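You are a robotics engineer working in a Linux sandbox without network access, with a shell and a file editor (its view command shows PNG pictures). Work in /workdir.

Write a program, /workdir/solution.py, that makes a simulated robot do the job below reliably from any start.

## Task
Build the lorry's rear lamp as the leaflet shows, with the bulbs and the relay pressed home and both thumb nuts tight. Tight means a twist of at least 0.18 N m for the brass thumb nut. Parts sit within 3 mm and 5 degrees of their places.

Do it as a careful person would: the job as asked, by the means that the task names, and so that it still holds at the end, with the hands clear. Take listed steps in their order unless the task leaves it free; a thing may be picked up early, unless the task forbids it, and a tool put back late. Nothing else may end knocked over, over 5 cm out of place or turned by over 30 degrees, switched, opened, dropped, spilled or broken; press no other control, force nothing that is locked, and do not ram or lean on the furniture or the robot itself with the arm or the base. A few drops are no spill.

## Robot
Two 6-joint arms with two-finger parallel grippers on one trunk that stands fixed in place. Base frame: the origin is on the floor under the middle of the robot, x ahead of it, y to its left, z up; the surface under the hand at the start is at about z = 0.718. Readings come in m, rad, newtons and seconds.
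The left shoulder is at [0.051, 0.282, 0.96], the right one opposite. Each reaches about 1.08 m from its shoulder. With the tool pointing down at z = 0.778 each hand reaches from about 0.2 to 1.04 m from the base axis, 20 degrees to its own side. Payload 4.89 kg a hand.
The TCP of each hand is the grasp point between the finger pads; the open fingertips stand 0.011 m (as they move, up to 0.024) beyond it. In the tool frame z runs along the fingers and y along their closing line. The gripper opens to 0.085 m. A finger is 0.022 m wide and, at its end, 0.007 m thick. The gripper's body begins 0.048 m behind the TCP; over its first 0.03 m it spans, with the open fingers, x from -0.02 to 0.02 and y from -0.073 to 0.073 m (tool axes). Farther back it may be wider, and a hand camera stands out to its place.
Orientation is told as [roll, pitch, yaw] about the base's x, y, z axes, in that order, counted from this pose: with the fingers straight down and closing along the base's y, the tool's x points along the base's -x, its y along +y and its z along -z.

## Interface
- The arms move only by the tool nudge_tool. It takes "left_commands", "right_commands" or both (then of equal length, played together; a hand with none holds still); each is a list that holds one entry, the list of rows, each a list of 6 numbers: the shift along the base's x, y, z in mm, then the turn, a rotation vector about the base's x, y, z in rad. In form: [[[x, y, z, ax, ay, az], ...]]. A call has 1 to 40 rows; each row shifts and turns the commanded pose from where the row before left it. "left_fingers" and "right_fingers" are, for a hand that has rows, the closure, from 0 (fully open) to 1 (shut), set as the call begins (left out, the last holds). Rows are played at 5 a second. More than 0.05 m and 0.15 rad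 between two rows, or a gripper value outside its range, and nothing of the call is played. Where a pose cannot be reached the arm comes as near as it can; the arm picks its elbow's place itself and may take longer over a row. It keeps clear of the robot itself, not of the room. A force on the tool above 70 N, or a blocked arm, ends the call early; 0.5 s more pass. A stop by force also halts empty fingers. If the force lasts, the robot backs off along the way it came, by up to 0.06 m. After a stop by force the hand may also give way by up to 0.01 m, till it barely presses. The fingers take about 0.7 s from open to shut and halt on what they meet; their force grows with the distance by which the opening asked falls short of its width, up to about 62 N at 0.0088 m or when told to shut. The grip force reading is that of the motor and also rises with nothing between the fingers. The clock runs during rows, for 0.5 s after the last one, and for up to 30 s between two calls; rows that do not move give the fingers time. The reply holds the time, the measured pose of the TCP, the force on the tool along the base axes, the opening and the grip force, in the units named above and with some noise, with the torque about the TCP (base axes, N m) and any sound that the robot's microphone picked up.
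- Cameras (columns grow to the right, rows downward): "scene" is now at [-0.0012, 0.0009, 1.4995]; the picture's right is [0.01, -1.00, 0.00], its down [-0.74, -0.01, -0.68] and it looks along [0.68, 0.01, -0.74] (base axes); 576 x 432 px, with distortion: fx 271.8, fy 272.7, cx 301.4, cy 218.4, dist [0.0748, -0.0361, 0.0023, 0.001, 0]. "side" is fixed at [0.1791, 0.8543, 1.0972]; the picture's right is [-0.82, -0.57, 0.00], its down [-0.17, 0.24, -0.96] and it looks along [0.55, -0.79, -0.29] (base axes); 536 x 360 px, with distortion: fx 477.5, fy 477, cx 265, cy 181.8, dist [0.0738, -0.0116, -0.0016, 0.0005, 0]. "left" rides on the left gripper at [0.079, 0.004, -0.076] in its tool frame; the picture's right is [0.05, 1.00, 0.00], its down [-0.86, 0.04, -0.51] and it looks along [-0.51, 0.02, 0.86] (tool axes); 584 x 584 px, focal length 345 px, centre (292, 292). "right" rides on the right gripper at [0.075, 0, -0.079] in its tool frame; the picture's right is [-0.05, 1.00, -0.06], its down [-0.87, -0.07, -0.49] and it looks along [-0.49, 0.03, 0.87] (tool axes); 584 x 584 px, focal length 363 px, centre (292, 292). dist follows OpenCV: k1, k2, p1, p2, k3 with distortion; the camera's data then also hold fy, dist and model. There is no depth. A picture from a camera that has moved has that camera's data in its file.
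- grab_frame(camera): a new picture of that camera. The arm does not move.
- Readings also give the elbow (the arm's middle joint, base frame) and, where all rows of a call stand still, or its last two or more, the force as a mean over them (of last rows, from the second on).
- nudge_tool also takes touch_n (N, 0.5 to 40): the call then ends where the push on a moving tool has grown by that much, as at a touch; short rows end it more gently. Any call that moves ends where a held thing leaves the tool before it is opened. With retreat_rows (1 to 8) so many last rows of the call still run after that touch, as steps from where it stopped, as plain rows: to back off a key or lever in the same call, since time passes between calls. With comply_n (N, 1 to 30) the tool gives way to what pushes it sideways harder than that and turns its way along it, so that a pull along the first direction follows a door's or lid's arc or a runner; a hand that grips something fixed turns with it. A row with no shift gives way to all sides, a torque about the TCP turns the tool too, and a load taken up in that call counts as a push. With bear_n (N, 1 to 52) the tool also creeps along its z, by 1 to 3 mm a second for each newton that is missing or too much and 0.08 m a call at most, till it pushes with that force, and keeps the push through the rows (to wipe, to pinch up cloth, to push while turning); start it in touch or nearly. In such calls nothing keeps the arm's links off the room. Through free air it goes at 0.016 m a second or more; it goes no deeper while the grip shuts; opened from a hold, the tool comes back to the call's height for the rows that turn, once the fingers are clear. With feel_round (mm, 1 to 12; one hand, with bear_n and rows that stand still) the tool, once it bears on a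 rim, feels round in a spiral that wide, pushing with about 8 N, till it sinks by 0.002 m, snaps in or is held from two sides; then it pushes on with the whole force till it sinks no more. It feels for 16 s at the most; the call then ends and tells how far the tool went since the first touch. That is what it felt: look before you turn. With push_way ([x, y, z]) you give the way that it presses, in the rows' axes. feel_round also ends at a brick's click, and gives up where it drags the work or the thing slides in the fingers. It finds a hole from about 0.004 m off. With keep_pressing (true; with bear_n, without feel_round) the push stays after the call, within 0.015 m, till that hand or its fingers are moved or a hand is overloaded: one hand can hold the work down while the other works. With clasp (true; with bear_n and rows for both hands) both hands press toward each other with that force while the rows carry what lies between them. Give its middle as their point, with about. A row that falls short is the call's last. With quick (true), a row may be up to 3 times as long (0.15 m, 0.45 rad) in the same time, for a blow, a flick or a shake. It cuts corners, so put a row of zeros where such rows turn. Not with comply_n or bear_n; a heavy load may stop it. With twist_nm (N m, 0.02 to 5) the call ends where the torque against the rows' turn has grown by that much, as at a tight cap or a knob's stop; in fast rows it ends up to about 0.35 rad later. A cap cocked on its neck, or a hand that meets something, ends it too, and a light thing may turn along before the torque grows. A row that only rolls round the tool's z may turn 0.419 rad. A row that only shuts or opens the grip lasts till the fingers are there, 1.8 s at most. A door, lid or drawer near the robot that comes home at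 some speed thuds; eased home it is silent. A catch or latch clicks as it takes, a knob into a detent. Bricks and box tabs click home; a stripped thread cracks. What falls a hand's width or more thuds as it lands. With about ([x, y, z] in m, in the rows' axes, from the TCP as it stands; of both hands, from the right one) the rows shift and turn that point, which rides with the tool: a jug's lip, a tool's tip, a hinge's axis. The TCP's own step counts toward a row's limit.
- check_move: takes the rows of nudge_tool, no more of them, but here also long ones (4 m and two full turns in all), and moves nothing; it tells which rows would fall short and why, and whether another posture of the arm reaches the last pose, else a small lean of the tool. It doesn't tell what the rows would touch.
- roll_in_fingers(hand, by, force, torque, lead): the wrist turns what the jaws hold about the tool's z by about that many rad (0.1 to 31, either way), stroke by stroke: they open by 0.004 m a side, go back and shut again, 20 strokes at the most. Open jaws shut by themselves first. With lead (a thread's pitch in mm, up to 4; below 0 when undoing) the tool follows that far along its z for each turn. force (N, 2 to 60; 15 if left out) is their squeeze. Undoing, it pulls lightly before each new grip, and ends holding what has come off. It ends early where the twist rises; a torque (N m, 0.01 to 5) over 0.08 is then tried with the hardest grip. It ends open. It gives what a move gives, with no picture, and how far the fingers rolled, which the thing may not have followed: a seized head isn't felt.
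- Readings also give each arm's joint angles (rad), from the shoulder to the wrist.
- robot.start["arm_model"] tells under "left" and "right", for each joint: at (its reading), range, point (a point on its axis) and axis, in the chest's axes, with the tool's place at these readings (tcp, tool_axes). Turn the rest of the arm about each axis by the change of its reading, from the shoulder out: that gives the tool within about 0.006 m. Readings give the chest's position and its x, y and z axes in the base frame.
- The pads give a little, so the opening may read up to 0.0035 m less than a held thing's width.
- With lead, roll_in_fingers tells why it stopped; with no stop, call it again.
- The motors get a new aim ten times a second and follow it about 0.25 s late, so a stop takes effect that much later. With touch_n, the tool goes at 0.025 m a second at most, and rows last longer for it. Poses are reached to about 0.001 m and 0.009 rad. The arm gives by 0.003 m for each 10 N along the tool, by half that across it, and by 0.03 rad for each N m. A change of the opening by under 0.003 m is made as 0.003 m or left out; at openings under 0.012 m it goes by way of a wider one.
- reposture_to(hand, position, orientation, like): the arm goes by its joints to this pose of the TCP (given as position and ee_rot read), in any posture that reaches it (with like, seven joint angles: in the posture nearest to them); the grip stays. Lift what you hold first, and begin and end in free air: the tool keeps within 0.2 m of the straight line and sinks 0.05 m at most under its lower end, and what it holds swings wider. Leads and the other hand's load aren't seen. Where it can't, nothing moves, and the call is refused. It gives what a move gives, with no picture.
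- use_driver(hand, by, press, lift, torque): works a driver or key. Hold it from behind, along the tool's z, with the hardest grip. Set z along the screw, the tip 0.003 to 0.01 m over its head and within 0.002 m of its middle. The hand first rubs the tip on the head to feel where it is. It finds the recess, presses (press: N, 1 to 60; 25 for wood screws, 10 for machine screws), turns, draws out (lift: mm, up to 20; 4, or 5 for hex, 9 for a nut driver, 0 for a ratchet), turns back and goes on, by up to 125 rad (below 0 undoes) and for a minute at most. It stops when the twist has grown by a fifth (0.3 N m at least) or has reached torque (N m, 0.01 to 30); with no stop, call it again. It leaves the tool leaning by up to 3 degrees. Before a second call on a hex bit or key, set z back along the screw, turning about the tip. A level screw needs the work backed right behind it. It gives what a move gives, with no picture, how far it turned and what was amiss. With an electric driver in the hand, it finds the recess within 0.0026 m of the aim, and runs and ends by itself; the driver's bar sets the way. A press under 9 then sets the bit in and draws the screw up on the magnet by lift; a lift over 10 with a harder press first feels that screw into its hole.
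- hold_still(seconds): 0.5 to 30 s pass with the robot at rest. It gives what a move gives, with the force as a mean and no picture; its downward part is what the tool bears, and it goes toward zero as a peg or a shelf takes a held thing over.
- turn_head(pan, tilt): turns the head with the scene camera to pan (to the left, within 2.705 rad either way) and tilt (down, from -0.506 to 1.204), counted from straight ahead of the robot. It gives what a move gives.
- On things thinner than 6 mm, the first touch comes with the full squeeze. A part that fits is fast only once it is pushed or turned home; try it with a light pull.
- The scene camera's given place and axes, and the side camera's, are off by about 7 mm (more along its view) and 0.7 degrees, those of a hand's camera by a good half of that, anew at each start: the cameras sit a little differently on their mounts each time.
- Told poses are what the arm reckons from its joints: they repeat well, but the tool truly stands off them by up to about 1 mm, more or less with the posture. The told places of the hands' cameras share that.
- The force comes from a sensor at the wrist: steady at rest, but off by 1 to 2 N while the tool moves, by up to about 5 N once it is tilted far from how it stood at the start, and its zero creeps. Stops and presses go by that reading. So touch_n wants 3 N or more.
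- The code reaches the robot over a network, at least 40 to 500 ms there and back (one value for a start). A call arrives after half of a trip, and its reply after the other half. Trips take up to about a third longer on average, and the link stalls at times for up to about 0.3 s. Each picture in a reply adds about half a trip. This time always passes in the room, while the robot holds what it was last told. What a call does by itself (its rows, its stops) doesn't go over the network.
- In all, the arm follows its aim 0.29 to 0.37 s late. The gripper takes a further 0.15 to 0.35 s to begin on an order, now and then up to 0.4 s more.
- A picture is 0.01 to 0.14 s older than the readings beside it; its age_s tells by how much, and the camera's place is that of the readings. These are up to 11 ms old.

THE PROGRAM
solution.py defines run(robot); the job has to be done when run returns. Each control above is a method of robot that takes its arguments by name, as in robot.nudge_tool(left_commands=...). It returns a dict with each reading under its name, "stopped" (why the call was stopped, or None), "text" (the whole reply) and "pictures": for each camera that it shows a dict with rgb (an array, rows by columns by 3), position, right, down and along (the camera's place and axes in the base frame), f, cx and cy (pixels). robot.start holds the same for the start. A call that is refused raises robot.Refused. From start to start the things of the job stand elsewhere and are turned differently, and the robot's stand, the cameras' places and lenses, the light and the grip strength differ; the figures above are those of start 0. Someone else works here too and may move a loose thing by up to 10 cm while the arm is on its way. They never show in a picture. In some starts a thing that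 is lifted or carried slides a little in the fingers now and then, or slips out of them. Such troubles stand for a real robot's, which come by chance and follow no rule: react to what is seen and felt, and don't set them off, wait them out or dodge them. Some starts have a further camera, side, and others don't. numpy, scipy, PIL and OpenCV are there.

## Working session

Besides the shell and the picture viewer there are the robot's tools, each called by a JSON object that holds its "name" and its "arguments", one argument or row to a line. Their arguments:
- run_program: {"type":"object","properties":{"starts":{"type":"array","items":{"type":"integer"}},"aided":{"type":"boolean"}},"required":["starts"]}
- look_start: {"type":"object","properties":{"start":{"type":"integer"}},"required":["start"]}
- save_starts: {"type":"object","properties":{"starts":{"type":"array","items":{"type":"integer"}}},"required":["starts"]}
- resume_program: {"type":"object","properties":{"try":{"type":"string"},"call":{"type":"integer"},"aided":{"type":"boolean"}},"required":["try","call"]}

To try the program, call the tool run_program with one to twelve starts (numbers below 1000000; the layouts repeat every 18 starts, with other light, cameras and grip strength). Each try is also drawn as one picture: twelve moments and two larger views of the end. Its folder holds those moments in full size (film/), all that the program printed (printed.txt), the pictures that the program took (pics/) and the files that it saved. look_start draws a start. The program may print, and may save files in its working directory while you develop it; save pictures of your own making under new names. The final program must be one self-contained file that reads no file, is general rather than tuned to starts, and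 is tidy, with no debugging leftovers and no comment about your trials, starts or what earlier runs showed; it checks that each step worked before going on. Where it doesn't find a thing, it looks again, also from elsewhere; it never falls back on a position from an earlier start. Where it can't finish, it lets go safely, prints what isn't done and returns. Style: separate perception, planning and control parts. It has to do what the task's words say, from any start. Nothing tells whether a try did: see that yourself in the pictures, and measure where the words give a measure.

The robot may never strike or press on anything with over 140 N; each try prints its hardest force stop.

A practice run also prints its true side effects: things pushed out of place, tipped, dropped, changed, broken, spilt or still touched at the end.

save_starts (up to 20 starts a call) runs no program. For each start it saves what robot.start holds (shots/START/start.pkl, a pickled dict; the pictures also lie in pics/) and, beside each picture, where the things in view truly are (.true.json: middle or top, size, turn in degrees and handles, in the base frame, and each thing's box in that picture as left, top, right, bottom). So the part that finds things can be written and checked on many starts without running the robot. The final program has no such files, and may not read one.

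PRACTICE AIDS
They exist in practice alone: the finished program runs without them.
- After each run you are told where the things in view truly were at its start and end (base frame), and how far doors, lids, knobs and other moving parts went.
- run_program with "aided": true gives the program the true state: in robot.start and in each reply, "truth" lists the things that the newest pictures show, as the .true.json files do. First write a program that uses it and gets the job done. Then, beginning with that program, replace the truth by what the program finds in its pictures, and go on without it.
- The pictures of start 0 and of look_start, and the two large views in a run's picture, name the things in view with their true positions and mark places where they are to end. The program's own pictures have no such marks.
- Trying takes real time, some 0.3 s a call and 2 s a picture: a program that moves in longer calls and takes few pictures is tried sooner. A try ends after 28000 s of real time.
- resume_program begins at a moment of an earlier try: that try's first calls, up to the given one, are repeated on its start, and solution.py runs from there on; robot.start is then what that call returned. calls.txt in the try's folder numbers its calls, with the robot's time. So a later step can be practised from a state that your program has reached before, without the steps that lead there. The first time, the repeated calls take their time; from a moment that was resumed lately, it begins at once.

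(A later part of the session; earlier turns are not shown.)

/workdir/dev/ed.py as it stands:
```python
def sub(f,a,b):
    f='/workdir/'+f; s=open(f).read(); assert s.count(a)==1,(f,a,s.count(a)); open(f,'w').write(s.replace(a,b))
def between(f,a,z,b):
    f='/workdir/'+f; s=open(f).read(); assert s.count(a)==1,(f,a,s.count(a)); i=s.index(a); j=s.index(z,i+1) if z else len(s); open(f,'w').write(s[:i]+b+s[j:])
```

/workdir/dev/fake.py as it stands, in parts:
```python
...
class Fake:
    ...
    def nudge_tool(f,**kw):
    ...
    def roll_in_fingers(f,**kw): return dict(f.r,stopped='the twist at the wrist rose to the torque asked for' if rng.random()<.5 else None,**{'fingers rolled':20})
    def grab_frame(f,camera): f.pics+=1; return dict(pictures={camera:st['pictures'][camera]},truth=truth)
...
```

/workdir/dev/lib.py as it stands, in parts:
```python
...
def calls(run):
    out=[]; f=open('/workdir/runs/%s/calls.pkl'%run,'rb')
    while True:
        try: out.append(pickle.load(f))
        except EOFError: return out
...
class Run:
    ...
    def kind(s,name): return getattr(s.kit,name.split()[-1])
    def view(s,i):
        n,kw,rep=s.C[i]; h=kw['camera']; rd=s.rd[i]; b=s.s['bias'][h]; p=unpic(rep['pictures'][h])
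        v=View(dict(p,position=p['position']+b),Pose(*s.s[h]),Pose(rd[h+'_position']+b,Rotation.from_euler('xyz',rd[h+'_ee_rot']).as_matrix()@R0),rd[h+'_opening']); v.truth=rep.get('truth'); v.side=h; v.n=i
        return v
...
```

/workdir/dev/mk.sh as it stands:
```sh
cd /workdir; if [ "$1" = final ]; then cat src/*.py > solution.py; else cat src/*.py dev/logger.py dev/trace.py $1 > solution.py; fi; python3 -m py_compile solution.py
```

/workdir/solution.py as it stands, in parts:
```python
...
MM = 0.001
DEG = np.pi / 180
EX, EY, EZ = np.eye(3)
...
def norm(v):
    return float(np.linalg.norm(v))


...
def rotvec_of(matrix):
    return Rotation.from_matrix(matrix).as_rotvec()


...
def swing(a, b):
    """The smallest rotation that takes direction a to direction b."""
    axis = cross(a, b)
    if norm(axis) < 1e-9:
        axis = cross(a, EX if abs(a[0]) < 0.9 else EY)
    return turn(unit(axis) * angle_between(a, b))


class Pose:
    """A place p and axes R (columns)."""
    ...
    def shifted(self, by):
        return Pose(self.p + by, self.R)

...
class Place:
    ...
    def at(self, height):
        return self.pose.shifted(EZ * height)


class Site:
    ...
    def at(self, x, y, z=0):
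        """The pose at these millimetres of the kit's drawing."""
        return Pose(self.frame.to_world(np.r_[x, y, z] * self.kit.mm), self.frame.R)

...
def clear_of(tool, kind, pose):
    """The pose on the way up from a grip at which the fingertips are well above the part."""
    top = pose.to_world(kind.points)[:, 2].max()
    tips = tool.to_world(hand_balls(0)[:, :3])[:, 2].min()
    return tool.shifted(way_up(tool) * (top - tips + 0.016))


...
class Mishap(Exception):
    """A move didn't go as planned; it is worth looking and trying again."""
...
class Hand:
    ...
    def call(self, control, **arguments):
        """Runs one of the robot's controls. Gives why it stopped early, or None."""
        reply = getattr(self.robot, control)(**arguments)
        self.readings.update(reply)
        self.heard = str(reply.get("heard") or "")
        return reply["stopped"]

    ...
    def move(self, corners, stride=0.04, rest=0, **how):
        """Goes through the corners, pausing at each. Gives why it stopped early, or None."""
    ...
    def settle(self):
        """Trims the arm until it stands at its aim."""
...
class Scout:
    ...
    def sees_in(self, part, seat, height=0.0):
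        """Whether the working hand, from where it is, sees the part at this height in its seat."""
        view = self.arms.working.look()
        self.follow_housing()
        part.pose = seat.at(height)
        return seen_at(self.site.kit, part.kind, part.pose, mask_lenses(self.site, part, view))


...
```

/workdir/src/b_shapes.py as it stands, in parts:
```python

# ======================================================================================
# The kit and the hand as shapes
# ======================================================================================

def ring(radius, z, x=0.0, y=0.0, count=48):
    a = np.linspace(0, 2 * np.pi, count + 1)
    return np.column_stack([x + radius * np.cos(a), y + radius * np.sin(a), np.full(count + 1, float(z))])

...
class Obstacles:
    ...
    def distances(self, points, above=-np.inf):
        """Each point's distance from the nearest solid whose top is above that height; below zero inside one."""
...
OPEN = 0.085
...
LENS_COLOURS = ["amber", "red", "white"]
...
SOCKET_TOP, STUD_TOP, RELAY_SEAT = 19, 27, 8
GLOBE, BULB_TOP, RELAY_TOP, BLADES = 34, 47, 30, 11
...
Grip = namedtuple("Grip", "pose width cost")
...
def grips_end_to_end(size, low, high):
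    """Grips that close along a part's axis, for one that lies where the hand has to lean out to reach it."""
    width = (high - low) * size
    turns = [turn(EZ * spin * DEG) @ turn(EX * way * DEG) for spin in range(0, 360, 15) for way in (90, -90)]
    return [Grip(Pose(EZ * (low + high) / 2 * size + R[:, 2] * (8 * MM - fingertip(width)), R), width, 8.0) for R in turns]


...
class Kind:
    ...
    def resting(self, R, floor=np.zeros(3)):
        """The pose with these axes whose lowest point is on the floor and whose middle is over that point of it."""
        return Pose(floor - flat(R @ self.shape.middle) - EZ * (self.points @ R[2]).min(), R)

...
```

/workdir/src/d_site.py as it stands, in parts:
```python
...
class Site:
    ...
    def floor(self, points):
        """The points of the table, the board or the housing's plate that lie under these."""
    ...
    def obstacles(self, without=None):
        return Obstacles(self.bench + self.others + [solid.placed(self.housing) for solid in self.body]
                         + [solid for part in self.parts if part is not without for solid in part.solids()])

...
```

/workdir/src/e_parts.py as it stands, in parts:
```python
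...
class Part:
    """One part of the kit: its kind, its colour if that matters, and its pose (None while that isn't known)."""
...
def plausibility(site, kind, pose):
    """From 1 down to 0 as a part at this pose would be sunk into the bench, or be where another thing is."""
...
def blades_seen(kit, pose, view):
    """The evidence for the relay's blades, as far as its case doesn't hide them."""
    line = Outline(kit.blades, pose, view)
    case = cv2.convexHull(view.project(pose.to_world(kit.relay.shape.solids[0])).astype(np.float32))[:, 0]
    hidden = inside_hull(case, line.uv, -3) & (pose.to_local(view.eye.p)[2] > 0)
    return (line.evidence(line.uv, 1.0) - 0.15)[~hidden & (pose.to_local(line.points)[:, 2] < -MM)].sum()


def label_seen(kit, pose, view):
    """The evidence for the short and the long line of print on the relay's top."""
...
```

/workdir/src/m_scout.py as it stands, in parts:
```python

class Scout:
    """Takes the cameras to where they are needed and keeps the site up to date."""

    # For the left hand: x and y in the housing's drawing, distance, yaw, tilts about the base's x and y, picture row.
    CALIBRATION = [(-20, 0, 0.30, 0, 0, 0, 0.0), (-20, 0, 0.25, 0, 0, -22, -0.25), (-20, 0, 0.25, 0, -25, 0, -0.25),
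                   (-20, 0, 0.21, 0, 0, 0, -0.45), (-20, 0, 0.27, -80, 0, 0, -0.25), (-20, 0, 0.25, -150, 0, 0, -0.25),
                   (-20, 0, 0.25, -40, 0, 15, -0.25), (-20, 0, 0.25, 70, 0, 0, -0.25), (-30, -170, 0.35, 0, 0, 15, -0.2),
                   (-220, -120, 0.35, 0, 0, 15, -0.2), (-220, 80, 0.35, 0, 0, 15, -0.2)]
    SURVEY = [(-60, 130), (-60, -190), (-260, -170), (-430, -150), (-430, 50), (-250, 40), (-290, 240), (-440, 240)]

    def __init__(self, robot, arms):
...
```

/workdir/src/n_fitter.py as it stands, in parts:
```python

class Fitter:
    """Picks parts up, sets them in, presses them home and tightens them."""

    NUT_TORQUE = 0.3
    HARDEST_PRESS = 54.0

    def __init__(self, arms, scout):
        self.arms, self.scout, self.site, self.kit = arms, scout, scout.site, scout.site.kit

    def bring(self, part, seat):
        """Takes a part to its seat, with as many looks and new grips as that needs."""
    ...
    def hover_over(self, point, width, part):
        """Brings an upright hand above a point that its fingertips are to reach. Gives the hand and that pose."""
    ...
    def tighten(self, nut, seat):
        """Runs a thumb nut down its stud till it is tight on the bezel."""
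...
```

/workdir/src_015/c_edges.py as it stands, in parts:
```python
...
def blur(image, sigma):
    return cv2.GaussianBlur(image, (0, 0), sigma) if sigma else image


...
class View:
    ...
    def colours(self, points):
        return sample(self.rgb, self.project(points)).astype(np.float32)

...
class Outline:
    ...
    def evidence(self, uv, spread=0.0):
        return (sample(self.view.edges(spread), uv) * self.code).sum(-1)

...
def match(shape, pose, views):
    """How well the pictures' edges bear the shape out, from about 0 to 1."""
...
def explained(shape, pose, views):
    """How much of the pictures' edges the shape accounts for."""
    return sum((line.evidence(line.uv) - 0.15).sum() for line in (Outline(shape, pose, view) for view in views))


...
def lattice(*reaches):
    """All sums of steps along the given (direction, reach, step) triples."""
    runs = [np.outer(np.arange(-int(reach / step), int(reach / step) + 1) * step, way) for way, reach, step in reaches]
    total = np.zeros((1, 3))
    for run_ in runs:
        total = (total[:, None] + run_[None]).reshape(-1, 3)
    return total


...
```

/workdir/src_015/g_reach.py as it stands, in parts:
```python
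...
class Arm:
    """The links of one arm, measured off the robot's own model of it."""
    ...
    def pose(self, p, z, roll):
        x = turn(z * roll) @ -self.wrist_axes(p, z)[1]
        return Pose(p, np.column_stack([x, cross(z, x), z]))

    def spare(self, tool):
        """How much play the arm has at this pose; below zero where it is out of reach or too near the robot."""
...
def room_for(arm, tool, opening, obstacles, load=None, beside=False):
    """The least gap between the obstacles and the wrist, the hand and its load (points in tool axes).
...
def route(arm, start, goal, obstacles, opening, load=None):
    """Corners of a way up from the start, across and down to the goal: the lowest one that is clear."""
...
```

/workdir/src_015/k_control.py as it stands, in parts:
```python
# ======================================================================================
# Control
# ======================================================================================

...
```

```bash
cd /workdir && grep -n roll runs/015_start78/calls.txt | cut -c1-200; python3 - <<'EOF'
exec(open('/workdir/dev/lib.py').read())
for r in ('015_start78','015_start79','017_start104'):
    for i,(n,kw,rep) in enumerate(calls(r)):
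        if n=='roll_in_fingers': h=kw['hand']; print(r,i,rep['stopped'],rep.get('fingers rolled'),rep[h+'_wrist_torque'],rep.get('heard'),rep['time'])
EOF
ls runs | grep -v '^01[1-7]' | tr '\n' ' '; grep -l "crack" -r runs/*/log.txt runs/*/printed.txt 2>/dev/null | head
```

```text
420:420 827.8 s roll_in_fingers
425:425 904.5 s roll_in_fingers
462:462 1033.4 s roll_in_fingers
466:466 1108.8 s roll_in_fingers
015_start78 420 None 19.722 [0.02, -0.05, 0.0] None 827.8
015_start78 425 the twist at the wrist rose to the torque asked for 13.91 [-0.04, -0.04, 0.0] None 904.5
015_start78 462 None 19.199 [-0.22, -0.03, 0.01] None 1033.4
015_start78 466 the twist at the wrist rose to the torque asked for 14.364 [-0.12, -0.1, 0.01] None 1108.8
015_start79 438 None 19.024 [0.14, 0.07, 0.0] None 881.4
015_start79 443 None 15.708 [0.04, 0.01, 0.0] None 951.1
015_start79 446 the twist at the wrist rose to the torque asked for 4.852 [0.12, -0.01, 0.0] None 990.4
015_start79 484 None 19.373 [0.15, 0.0, 0.01] None 1117.4
015_start79 486 None 15.708 [0.09, 0.08, 0.01] None 1182.8
015_start79 488 the twist at the wrist rose to the torque asked for 4.416 [0.04, 0.0, 0.01] None 1220.9
017_start104 436 None 17.279 [-0.02, 0.04, 0.0] None 969.4
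017_start104 440 None 15.708 [-0.03, 0.02, -0.01] None 1037.8
017_start104 442 the twist at the wrist rose to the torque asked for 4.869 [0.0, 0.08, -0.01] None 1076.1
017_start104 473 None 19.548 [-0.02, 0.0, 0.02] None 1202.8
017_start104 475 None 15.708 [0.03, -0.06, 0.01] None 1268.0
017_start104 477 the twist at the wrist rose to the torque asked for 2.234 [-0.08, -0.02, 0.02] None 1294.6
002_start10 003_start0 004_start0 004_start12 004_start7 004_start9 005_start0 006_start0 007_start0 008_start0 010_start1 010_start2 010_start3 010_start4 010_start5 010_start6 
```

```bash
cd /workdir && python3 - <<'EOF'
exec(open('/workdir/dev/lib.py').read())
C=calls('015_start78'); print(C[420][1], C[419][2][C[420][1]['hand']+'_position'],C[420][2][C[420][1]['hand']+'_position'])
h=C[420][1]['hand']; p=C[419][2][h+'_position']
open('solution.py','w').write('''
import numpy as np
H=%r; P=np.array(%r)
def run(robot):
    r=robot.start
    def nut():
        t=[t for t in robot.grab_frame(camera=H)['truth'] if 'nut' in t['name'] and np.linalg.norm(P-t['centre'])<0.04][0]; return t['yaw'],t['centre'][2]
    for T in (0.05,0.05,0.1,0.18,0.3,0.3,0.45,0.6,0.9,1.3,2.0):
        d=(P-r[H+'_position'])*1000
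        robot.nudge_tool(**{H+'_commands':[[list(d)+[0,0,0],[0]*6]]})
        r=robot.roll_in_fingers(hand=H,by=20 if T<0.06 else 4,force=15,torque=T,lead=1.0)
        print(T,r['stopped'],r['fingers rolled'],r.get('heard'),nut())
'''%(h,list(p)))
EOF
```

```text
{'hand': 'left', 'by': 20, 'force': 15, 'torque': 0.3, 'lead': 1.0} [0.6838, 0.2914, 0.7824] [0.684, 0.2923, 0.78]
```

{"name": "resume_program", "arguments": {
  "try": "015_start78",
  "call": 420,
  "aided": true
}}

```text
start 78: the program ran to its end; ended at 1109 s after 33 calls; force stops 0; side effects: none; picture: runs/018_start78/film.png
truly, at the start (base frame, m): lamp reflector middle [0.408, 0.238, 0.728], turned -95.0 degrees; amber lamp lens middle [0.649, -0.099, 0.751], turned -114.0 degrees; lamp reflector middle [0.852, 0.562, 0.728], turned -103.0 degrees; red lamp lens middle [0.926, -0.158, 0.742], turned -73.0 degrees; lamp reflector middle [0.821, 0.341, 0.736], turned 138.0 degrees; white lamp lens middle [0.635, -0.192, 0.751], turned -179.0 degrees; chrome lamp bezel middle [0.798, 0.158, 0.738], turned 105.0 degrees; lamp bulb middle [0.904, 0.387, 0.726], turned -147.0 degrees; lamp bulb middle [0.534, 0.43, 0.726], turned -142.0 degrees; lamp bulb middle [0.662, 0.5, 0.734], turned -159.0 degrees; brass thumb nut middle [0.776, -0.093, 0.731], turned 130.0 degrees; brass thumb nut middle [0.715, -0.13, 0.731], turned 5.0 degrees; flasher relay middle [0.836, -0.245, 0.729], turned -149.0 degrees; rear lamp housing middle [0.658, 0.154, 0.744], turned -91.0 degrees; lamp kit board middle [0.71, 0.153, 0.727], turned -91.0 degrees
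truly, at the end (base frame, m): lamp reflector middle [0.682, 0.23, 0.752], turned -116.0 degrees; amber lamp lens middle [0.682, 0.231, 0.766], turned -96.0 degrees; lamp reflector middle [0.679, 0.078, 0.752], turned 135.0 degrees; red lamp lens middle [0.68, 0.154, 0.766], turned -86.0 degrees; lamp reflector middle [0.681, 0.154, 0.752], turned 95.0 degrees; white lamp lens middle [0.679, 0.078, 0.766], turned -154.0 degrees; chrome lamp bezel middle [0.68, 0.155, 0.748], turned 89.0 degrees; lamp bulb middle [0.681, 0.154, 0.762], turned 141.0 degrees; lamp bulb middle [0.68, 0.078, 0.762], turned -157.0 degrees; lamp bulb middle [0.682, 0.23, 0.762], turned 152.0 degrees; brass thumb nut middle [0.776, -0.094, 0.731], turned 130.0 degrees; brass thumb nut middle [0.683, 0.293, 0.76], turned -80.0 degrees; flasher relay middle [0.836, -0.245, 0.729], turned -149.0 degrees; rear lamp housing middle [0.658, 0.154, 0.744], turned -91.0 degrees; lamp kit board middle [0.71, 0.153, 0.727], turned -91.0 degrees; lamp leaflet middle [0.98, 0.131, 0.848], turned -90.0 degrees
truly, parts that move: brown carton back bottom flap turns from 90 (shut) to 0 (open) degrees: 0 at the start, 0 to 0 on the way, 0 at the end
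0.05 the twist at the wrist rose to the torque asked for 12.933 None (-40.0, 0.76)
0.05 the twist at the wrist rose to the torque asked for 0.0 None (-53.0, 0.76)
0.1 the twist at the wrist rose to the torque asked for 0.0 None (-56.0, 0.76)
0.18 the twist at the wrist rose to the torque asked for 0.0 None (-56.0, 0.76)
0.3 the twist at the wrist rose to the torque asked for 0.0 None (-59.0, 0.76)
0.3 the twist at the wrist rose to the torque asked for 0.0 None (-62.0, 0.76)
0.45 the twist at the wrist rose to the torque asked for 0.122 None (-72.0, 0.76)
0.6 the twist at the wrist rose to the torque asked for 2.67 None (-75.0, 0.76)
0.9 None 3.997 None (-77.0, 0.76)
1.3 it turns too hard, or the strokes slip, at about 0.81 N m 2.339 None (-79.0, 0.76)
2.0 None 3.997 None (-80.0, 0.76)
```

```bash
cd /workdir && python3 - <<'EOF'
exec(open('/workdir/dev/ed.py').read())
between('src/n_fitter.py','    def tighten(self, nut, seat):',None,'''    def tighten(self, nut, seat):
        """Runs a thumb nut down its stud till it is tight on the bezel, and tries it once more."""
        hand, tool = self.hover_over(seat.at(seat.home + 7 * self.kit.mm).p, nut.kind.grips[0].width, nut)
        stops = []
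        for _ in range(7):
            upright = Pose(tool.p, swing(hand.aim.z, -EZ) @ hand.aim.R)
            if hand.move([upright], 0.004, touch_n=5) and norm(hand.tool.p - tool.p) > 3 * MM:
                raise Mishap("the fingers did not get round it")
            hand.settle()
            stopped = hand.call("roll_in_fingers", hand=hand.side, by=20, force=15, torque=self.NUT_TORQUE, lead=1.0)
            hand.aim = hand.tool
            stops += [stopped] if stopped else []
            if len(stops) == 2:
                break
        hand.move([clear_of(hand.aim, nut.kind, seat.pose)], 0.012, rest=1)
        if not any("torque asked" in why for why in stops):
            raise Mishap("it did not come tight")
        if not self.scout.sees_in(nut, seat, seat.home):
            raise Mishap("it was not seen down on the bezel")
''')
EOF
sh dev/mk.sh final; awk 'length>120{print FILENAME":"FNR": "length": "$0}' src/*.py; python3 -m pyflakes solution.py 2>&1 | head; python3 - <<'EOF'
import re,ast
s=open('/workdir/solution.py').read(); t=ast.parse(s)
names=set()
for n in ast.walk(t):
    if isinstance(n,(ast.FunctionDef,ast.ClassDef)): names.add(n.name)
    if isinstance(n,ast.Name) and isinstance(n.ctx,ast.Store): names.add(n.id)
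    if isinstance(n,ast.Attribute) and isinstance(n.ctx,ast.Store): names.add(n.attr)
    if isinstance(n,ast.arg): names.add(n.arg)
print([n for n in names if len(re.findall(r'\b'+n+r'\b',s))<2])
for f in ast.walk(t):
    if isinstance(f,ast.FunctionDef):
        st={n.id for n in ast.walk(f) if isinstance(n,ast.Name) and isinstance(n.ctx,ast.Store)}|{a.arg for a in f.args.args}
        ld={n.id for n in ast.walk(f) if isinstance(n,ast.Name) and isinstance(n.ctx,ast.Load)}
        if st-ld-{'_','self','cls'}: print(f.name,st-ld)
EOF
```

```text
src/b_shapes.py:188: 123:     return [Grip(Pose(EZ * (low + high) / 2 * size + R[:, 2] * (8 * MM - fingertip(width)), R), width, 8.0) for R in turns]
src/c_edges.py:197: 121:     return [guess.shifted(shifts[scores.argmax()]) for scores, guess in sorted(scans, key=lambda found: -found[0].max())]
src/d_site.py:106: 121:         self.parts = ([Part(kit.bezel)] + [Part(kit.lens, colour) for colour in LENS_COLOURS] + [Part(kit.relay, "blue")]
src/d_site.py:124: 122:                       kit.relay: seats([RELAY_SOCKET], 15.5, rim=RELAY_SEAT + BLADES, inside=17.6, home=RELAY_SEAT + 0.5)}
src/e_parts.py:133: 131:     tidy += [kind.resting(onto @ pose.R, site.floor(middle))] * int(norm(rotvec_of(onto)) < (10 if kind is kit.bulb else 25) * DEG)
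src/e_parts.py:158: 125:     likeness = cv2.matchTemplate(blur(view.colours(points)[..., 0], 1.5), blur(lines, 1.5)[3:-3, 3:-3], cv2.TM_CCOEFF_NORMED)
src/e_parts.py:169: 125:         return sum(blades_seen(kit, at, view) + label_seen(kit, at, view) for view in views) - 5 * sunk - norm(at.R - pose.R)
src/e_parts.py:206: 121:     """Fits a part that may have tumbled from the guess; an unlike pose needs more evidence. Gives its pose and match."""
src/e_parts.py:209: 121:         return plausibility(site, kind, found[0]) * explained(kind.shape, found[0], views) * (1.25 if as_expected else 1)
src/g_reach.py:49: 122:         centres = [joint + ahead * k for k in (-0.02, 0.04)] + [joint - self.offset * normal * k for k in (0.4, 0.8, 1.1)]
src/h_plans.py:17: 121:         if arm.spare(tool) > 0 and room_for(arm, tool, OPEN, skyline) > 0.012 and screens.distances(sight).min() > 0.005:
src/k_control.py:28: 121:         self.arm = Arm(readings["arm_model"][side], Pose(readings["chest position"], np.array(readings["chest axes"]).T))
src/m_scout.py:9: 121:                    (-20, 0, 0.25, -40, 0, 15, -0.25), (-20, 0, 0.25, 70, 0, 0, -0.25), (-30, -170, 0.35, 0, 0, 15, -0.2),
src/m_scout.py:107: 125:         spots = [self.site.at(x, y).p for x in range(-495, 590, 90) for y in range(-300, 420, 90) if abs(x) > 160 or y < 250]
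src/n_fitter.py:56: 124:         """Sets the held part in its place and lets go. What sits fast in its seat, or is the bezel half on, stays there."""
src/n_fitter.py:117: 121:             hand.move(route(hand.arm, hand.aim, above, self.site.obstacles(hand.part), hand.opening, hand.load), 0.03, 1)
python3.13: No module named pyflakes
['__matmul__', 'run']
```

```bash
cd /workdir && cat > /tmp/e3.py <<'EOF'
exec(open('/workdir/dev/ed.py').read())
sub('src/b_shapes.py','''    width = (high - low) * size
''','''    middle, width = EZ * (low + high) / 2 * size, (high - low) * size
''')
sub('src/b_shapes.py','Grip(Pose(EZ * (low + high) / 2 * size + R[:, 2]','Grip(Pose(middle + R[:, 2]')
sub('src/c_edges.py','''    return [guess.shifted(shifts[scores.argmax()]) for scores, guess in sorted(scans, key=lambda found: -found[0].max())]
''','''    scans.sort(key=lambda found: -found[0].max())
    return [guess.shifted(shifts[scores.argmax()]) for scores, guess in scans]
''')
sub('src/c_edges.py','''    runs = [np.outer(np.arange(-int(reach / step), int(reach / step) + 1) * step, way) for way, reach, step in reaches]
    total = np.zeros((1, 3))
    for run_ in runs:
        total = (total[:, None] + run_[None]).reshape(-1, 3)
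''','''    total = np.zeros((1, 3))
    for way, reach, step in reaches:
        steps = np.outer(np.arange(-int(reach / step), int(reach / step) + 1) * step, way)
        total = (total[:, None] + steps[None]).reshape(-1, 3)
''')
sub('src/d_site.py','''        self.parts = ([Part(kit.bezel)] + [Part(kit.lens, colour) for colour in LENS_COLOURS] + [Part(kit.relay, "blue")]
                      + [Part(kind) for kind in [kit.reflector] * 3 + [kit.nut] * 2 + [kit.bulb] * 3])
''','''        self.parts = [Part(kit.bezel), *(Part(kit.lens, colour) for colour in LENS_COLOURS), Part(kit.relay, "blue"),
                      *map(Part, [kit.reflector] * 3 + [kit.nut] * 2 + [kit.bulb] * 3)]
''')
sub('src/d_site.py','''rim=RELAY_SEAT + BLADES, inside=17.6, home=RELAY_SEAT + 0.5)}''','''rim=RELAY_SEAT + BLADES, inside=17.6, home=8.5)}''')
sub('src/e_parts.py','''    tidy += [kind.resting(onto @ pose.R, site.floor(middle))] * int(norm(rotvec_of(onto)) < (10 if kind is kit.bulb else 25) * DEG)
''','''    if norm(rotvec_of(onto)) < (10 if kind is kit.bulb else 25) * DEG:
        tidy.append(kind.resting(onto @ pose.R, site.floor(middle)))
''')
sub('src/e_parts.py','''    likeness = cv2.matchTemplate(blur(view.colours(points)[..., 0], 1.5), blur(lines, 1.5)[3:-3, 3:-3], cv2.TM_CCOEFF_NORMED)
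''','''    red = view.colours(points)[..., 0]
    likeness = cv2.matchTemplate(blur(red, 1.5), blur(lines, 1.5)[3:-3, 3:-3], cv2.TM_CCOEFF_NORMED)
''')
sub('src/e_parts.py','''        return sum(blades_seen(kit, at, view) + label_seen(kit, at, view) for view in views) - 5 * sunk - norm(at.R - pose.R)
''','''        seen = sum(blades_seen(kit, at, view) + label_seen(kit, at, view) for view in views)
        return seen - 5 * sunk - norm(at.R - pose.R)
''')
sub('src/e_parts.py','''    """Fits a part that may have tumbled from the guess; an unlike pose needs more evidence. Gives its pose and match."""
    def merit(found):
        as_expected = found[0].z @ guess.z > 0.85
        return plausibility(site, kind, found[0]) * explained(kind.shape, found[0], views) * (1.25 if as_expected else 1)
''','''    """The pose and match of a part that may have tumbled from the guess; an unlike pose needs more evidence."""
    def merit(found):
        at, _ = found
        return plausibility(site, kind, at) * explained(kind.shape, at, views) * (1.25 if at.z @ guess.z > 0.85 else 1)
''')
sub('src/g_reach.py','''        centres = [joint + ahead * k for k in (-0.02, 0.04)] + [joint - self.offset * normal * k for k in (0.4, 0.8, 1.1)]
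''','''        centres = [joint + ahead * k for k in (-0.02, 0.04)]
        centres += [joint - self.offset * normal * k for k in (0.4, 0.8, 1.1)]
''')
sub('src/h_plans.py','''        if arm.spare(tool) > 0 and room_for(arm, tool, OPEN, skyline) > 0.012 and screens.distances(sight).min() > 0.005:
''','''        if (arm.spare(tool) > 0 and room_for(arm, tool, OPEN, skyline) > 0.012
                and screens.distances(sight).min() > 0.005):
''')
sub('src/k_control.py','''        self.arm = Arm(readings["arm_model"][side], Pose(readings["chest position"], np.array(readings["chest axes"]).T))
''','''        chest = Pose(readings["chest position"], np.array(readings["chest axes"]).T)
        self.arm = Arm(readings["arm_model"][side], chest)
''')
sub('src/m_scout.py','''(-20, 0, 0.25, 70, 0, 0, -0.25), (-30, -170, 0.35, 0, 0, 15, -0.2),
                   (-220, -120, 0.35, 0, 0, 15, -0.2), (-220, 80, 0.35, 0, 0, 15, -0.2)]
''','''(-20, 0, 0.25, 70, 0, 0, -0.25),
                   (-30, -170, 0.35, 0, 0, 15, -0.2), (-220, -120, 0.35, 0, 0, 15, -0.2),
                   (-220, 80, 0.35, 0, 0, 15, -0.2)]
''')
sub('src/m_scout.py','''for y in range(-300, 420, 90) if abs(x) > 160 or y < 250]
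''','''for y in range(-300, 420, 90)
                 if abs(x) > 160 or y < 250]
''')
sub('src/n_fitter.py','''"""Sets the held part in its place and lets go. What sits fast in its seat, or is the bezel half on, stays there."""''','''"""Sets the held part in its place and lets go. What sits fast there, or is the bezel half on, stays."""''')
sub('src/n_fitter.py','''            hand.move(route(hand.arm, hand.aim, above, self.site.obstacles(hand.part), hand.opening, hand.load), 0.03, 1)
''','''            corners = route(hand.arm, hand.aim, above, self.site.obstacles(hand.part), hand.opening, hand.load)
            hand.move(corners, 0.03, rest=1)
''')
sub('src/m_scout.py','''

class Scout:''','''

# ======================================================================================
# Control: looking round
# ======================================================================================

class Scout:''')
sub('src/n_fitter.py','''

class Fitter:''','''

# ======================================================================================
# Control: handling the parts
# ======================================================================================

class Fitter:''')
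sub('src/k_control.py','# Control\n','# Control: the arms and hands\n')
EOF
python3 /tmp/e3.py && sh dev/mk.sh final && awk 'length>120{print FILENAME":"FNR}' solution.py; wc -l solution.py; (timeout 500 python3 dev/fake.py 5 2>&1 | tail -4 & timeout 500 python3 dev/fake.py 8 0.04 2>&1 | tail -4; wait); cat dev/logger.py; cat dev/sum.sh; ls runs/017_start93 runs/017_start93/film | head -40
```

```text
1897 solution.py
The lamp is built.
time 829.9999999999998 pics 129
The lamp is built.
time 914.6000000000013 pics 145


import pickle as _pk
np.set_printoptions(precision=2,suppress=True,linewidth=220)
_LOG=open('log.txt','w')
def log(*a): print(*a,file=_LOG,flush=True)
class Logged:
    def __init__(s,r):
        s.all={}; s.r=r; s.Refused=r.Refused; s.n=0; s.f=open('calls.pkl','wb'); s.start=r.start; s.truth=r.start.get('truth'); s.dump('start',{},r.start)
    def dump(s,name,kw,rep):
        rep=dict(rep)
        if rep.get('pictures'): rep['pictures']={c:dict(p,rgb=cv2.imencode('.png',np.ascontiguousarray(p['rgb']))[1]) for c,p in rep['pictures'].items()}
        _pk.dump((name,kw,rep),s.f); s.f.flush()
    def __getattr__(s,name):
        def f(**kw):
            rep=getattr(s.r,name)(**kw); s.n+=1; s.dump(name,kw,rep)
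            if name=='grab_frame': s.truth=rep.get('truth'); s.all.update({(t['name'],tuple(t['centre'])):t for t in s.truth or []})
            h=kw.get('hand') or ('left' if 'left_commands' in kw else 'right' if 'right_commands' in kw else None)
            o={k:(round(v,3) if isinstance(v,float) else v) for k,v in kw.items() if 'commands' not in k and k!='hand'}
            t='  #%d %s %s'%(s.n,name[:5],o or '')
            if h and h+'_position' in rep:
                if h+'_commands' in kw: t+=' %drows'%len(kw[h+'_commands'][0])
                ex={k:v for k,v in rep.items() if not k.startswith(('left','right','chest','head','time','stopped','text','pictures','truth'))}
                t+=' %s t%.0f p%s r%s F%s T%s op%.1f g%.0f %s %s'%(h[0],rep['time'],np.array(rep[h+'_position'])*1000,np.round(np.array(rep[h+'_ee_rot'])/DEG,1),np.array(rep[h+'_wrist_force']),np.array(rep[h+'_wrist_torque']),rep[h+'_opening']*1000,rep[h+'_gripper_force'],ex or '',(rep['stopped'] or '').replace("; the commanded pose now lies on the row's line, as far along as the tool got",''))
            log(' '.join(t.split()))
            return rep
        return f
cd /workdir; B=$1; shift
for s in "$@"; do echo "#### $s"; grep -v '^ *#' runs/${B}_start$s/log.txt | python3 -c "
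import sys,re
L=[l.rstrip() for l in sys.stdin]
def big(l,t):
    m=re.search(r'err\[([^\]]*)\]',l)
    return m and sum(float(x)**2 for x in m.group(1).split())>t*t
steps=[[]]
for l in L:
    if l.startswith('===='): steps.append([])
    steps[-1].append(l)
for l in steps[0]:
    if l.startswith('FOUND') and ('None' in l or big(l,14 if 'relay' in l else 5)) or l.startswith('!!') or l.startswith('SITE'): print(l[:150])
for st in steps[1:]:
    if any(l.startswith(('!!','NOTSEEN','SEARCH','Trace')) for l in st):
        for l in st:
            if not l.startswith(('SEEN','LETGO')) and not (l.startswith('HOUSING') and 'None' not in l): print(l[:130])
print('LOWER',' '.join(st[0].split()[2][:3]+':'+','.join(l.rstrip(' ]').split()[-1] for l in st if l.startswith('LOWER')) for st in steps[1:]))
print([l for l in L if l.startswith('HOUSING')][-1:])
"; done
runs/017_start93:
calls.pkl
calls.txt
film
film.png
keep.pkl
log.txt
pics
printed.txt
solution.py

runs/017_start93/film:
00_0s.png
01_42s.png
02_78s.png
03_148s.png
04_213s.png
05_307s.png
06_430s.png
07_681s.png
08_943s.png
09_1155s.png
10_1404s.png
11_1692s.png
```

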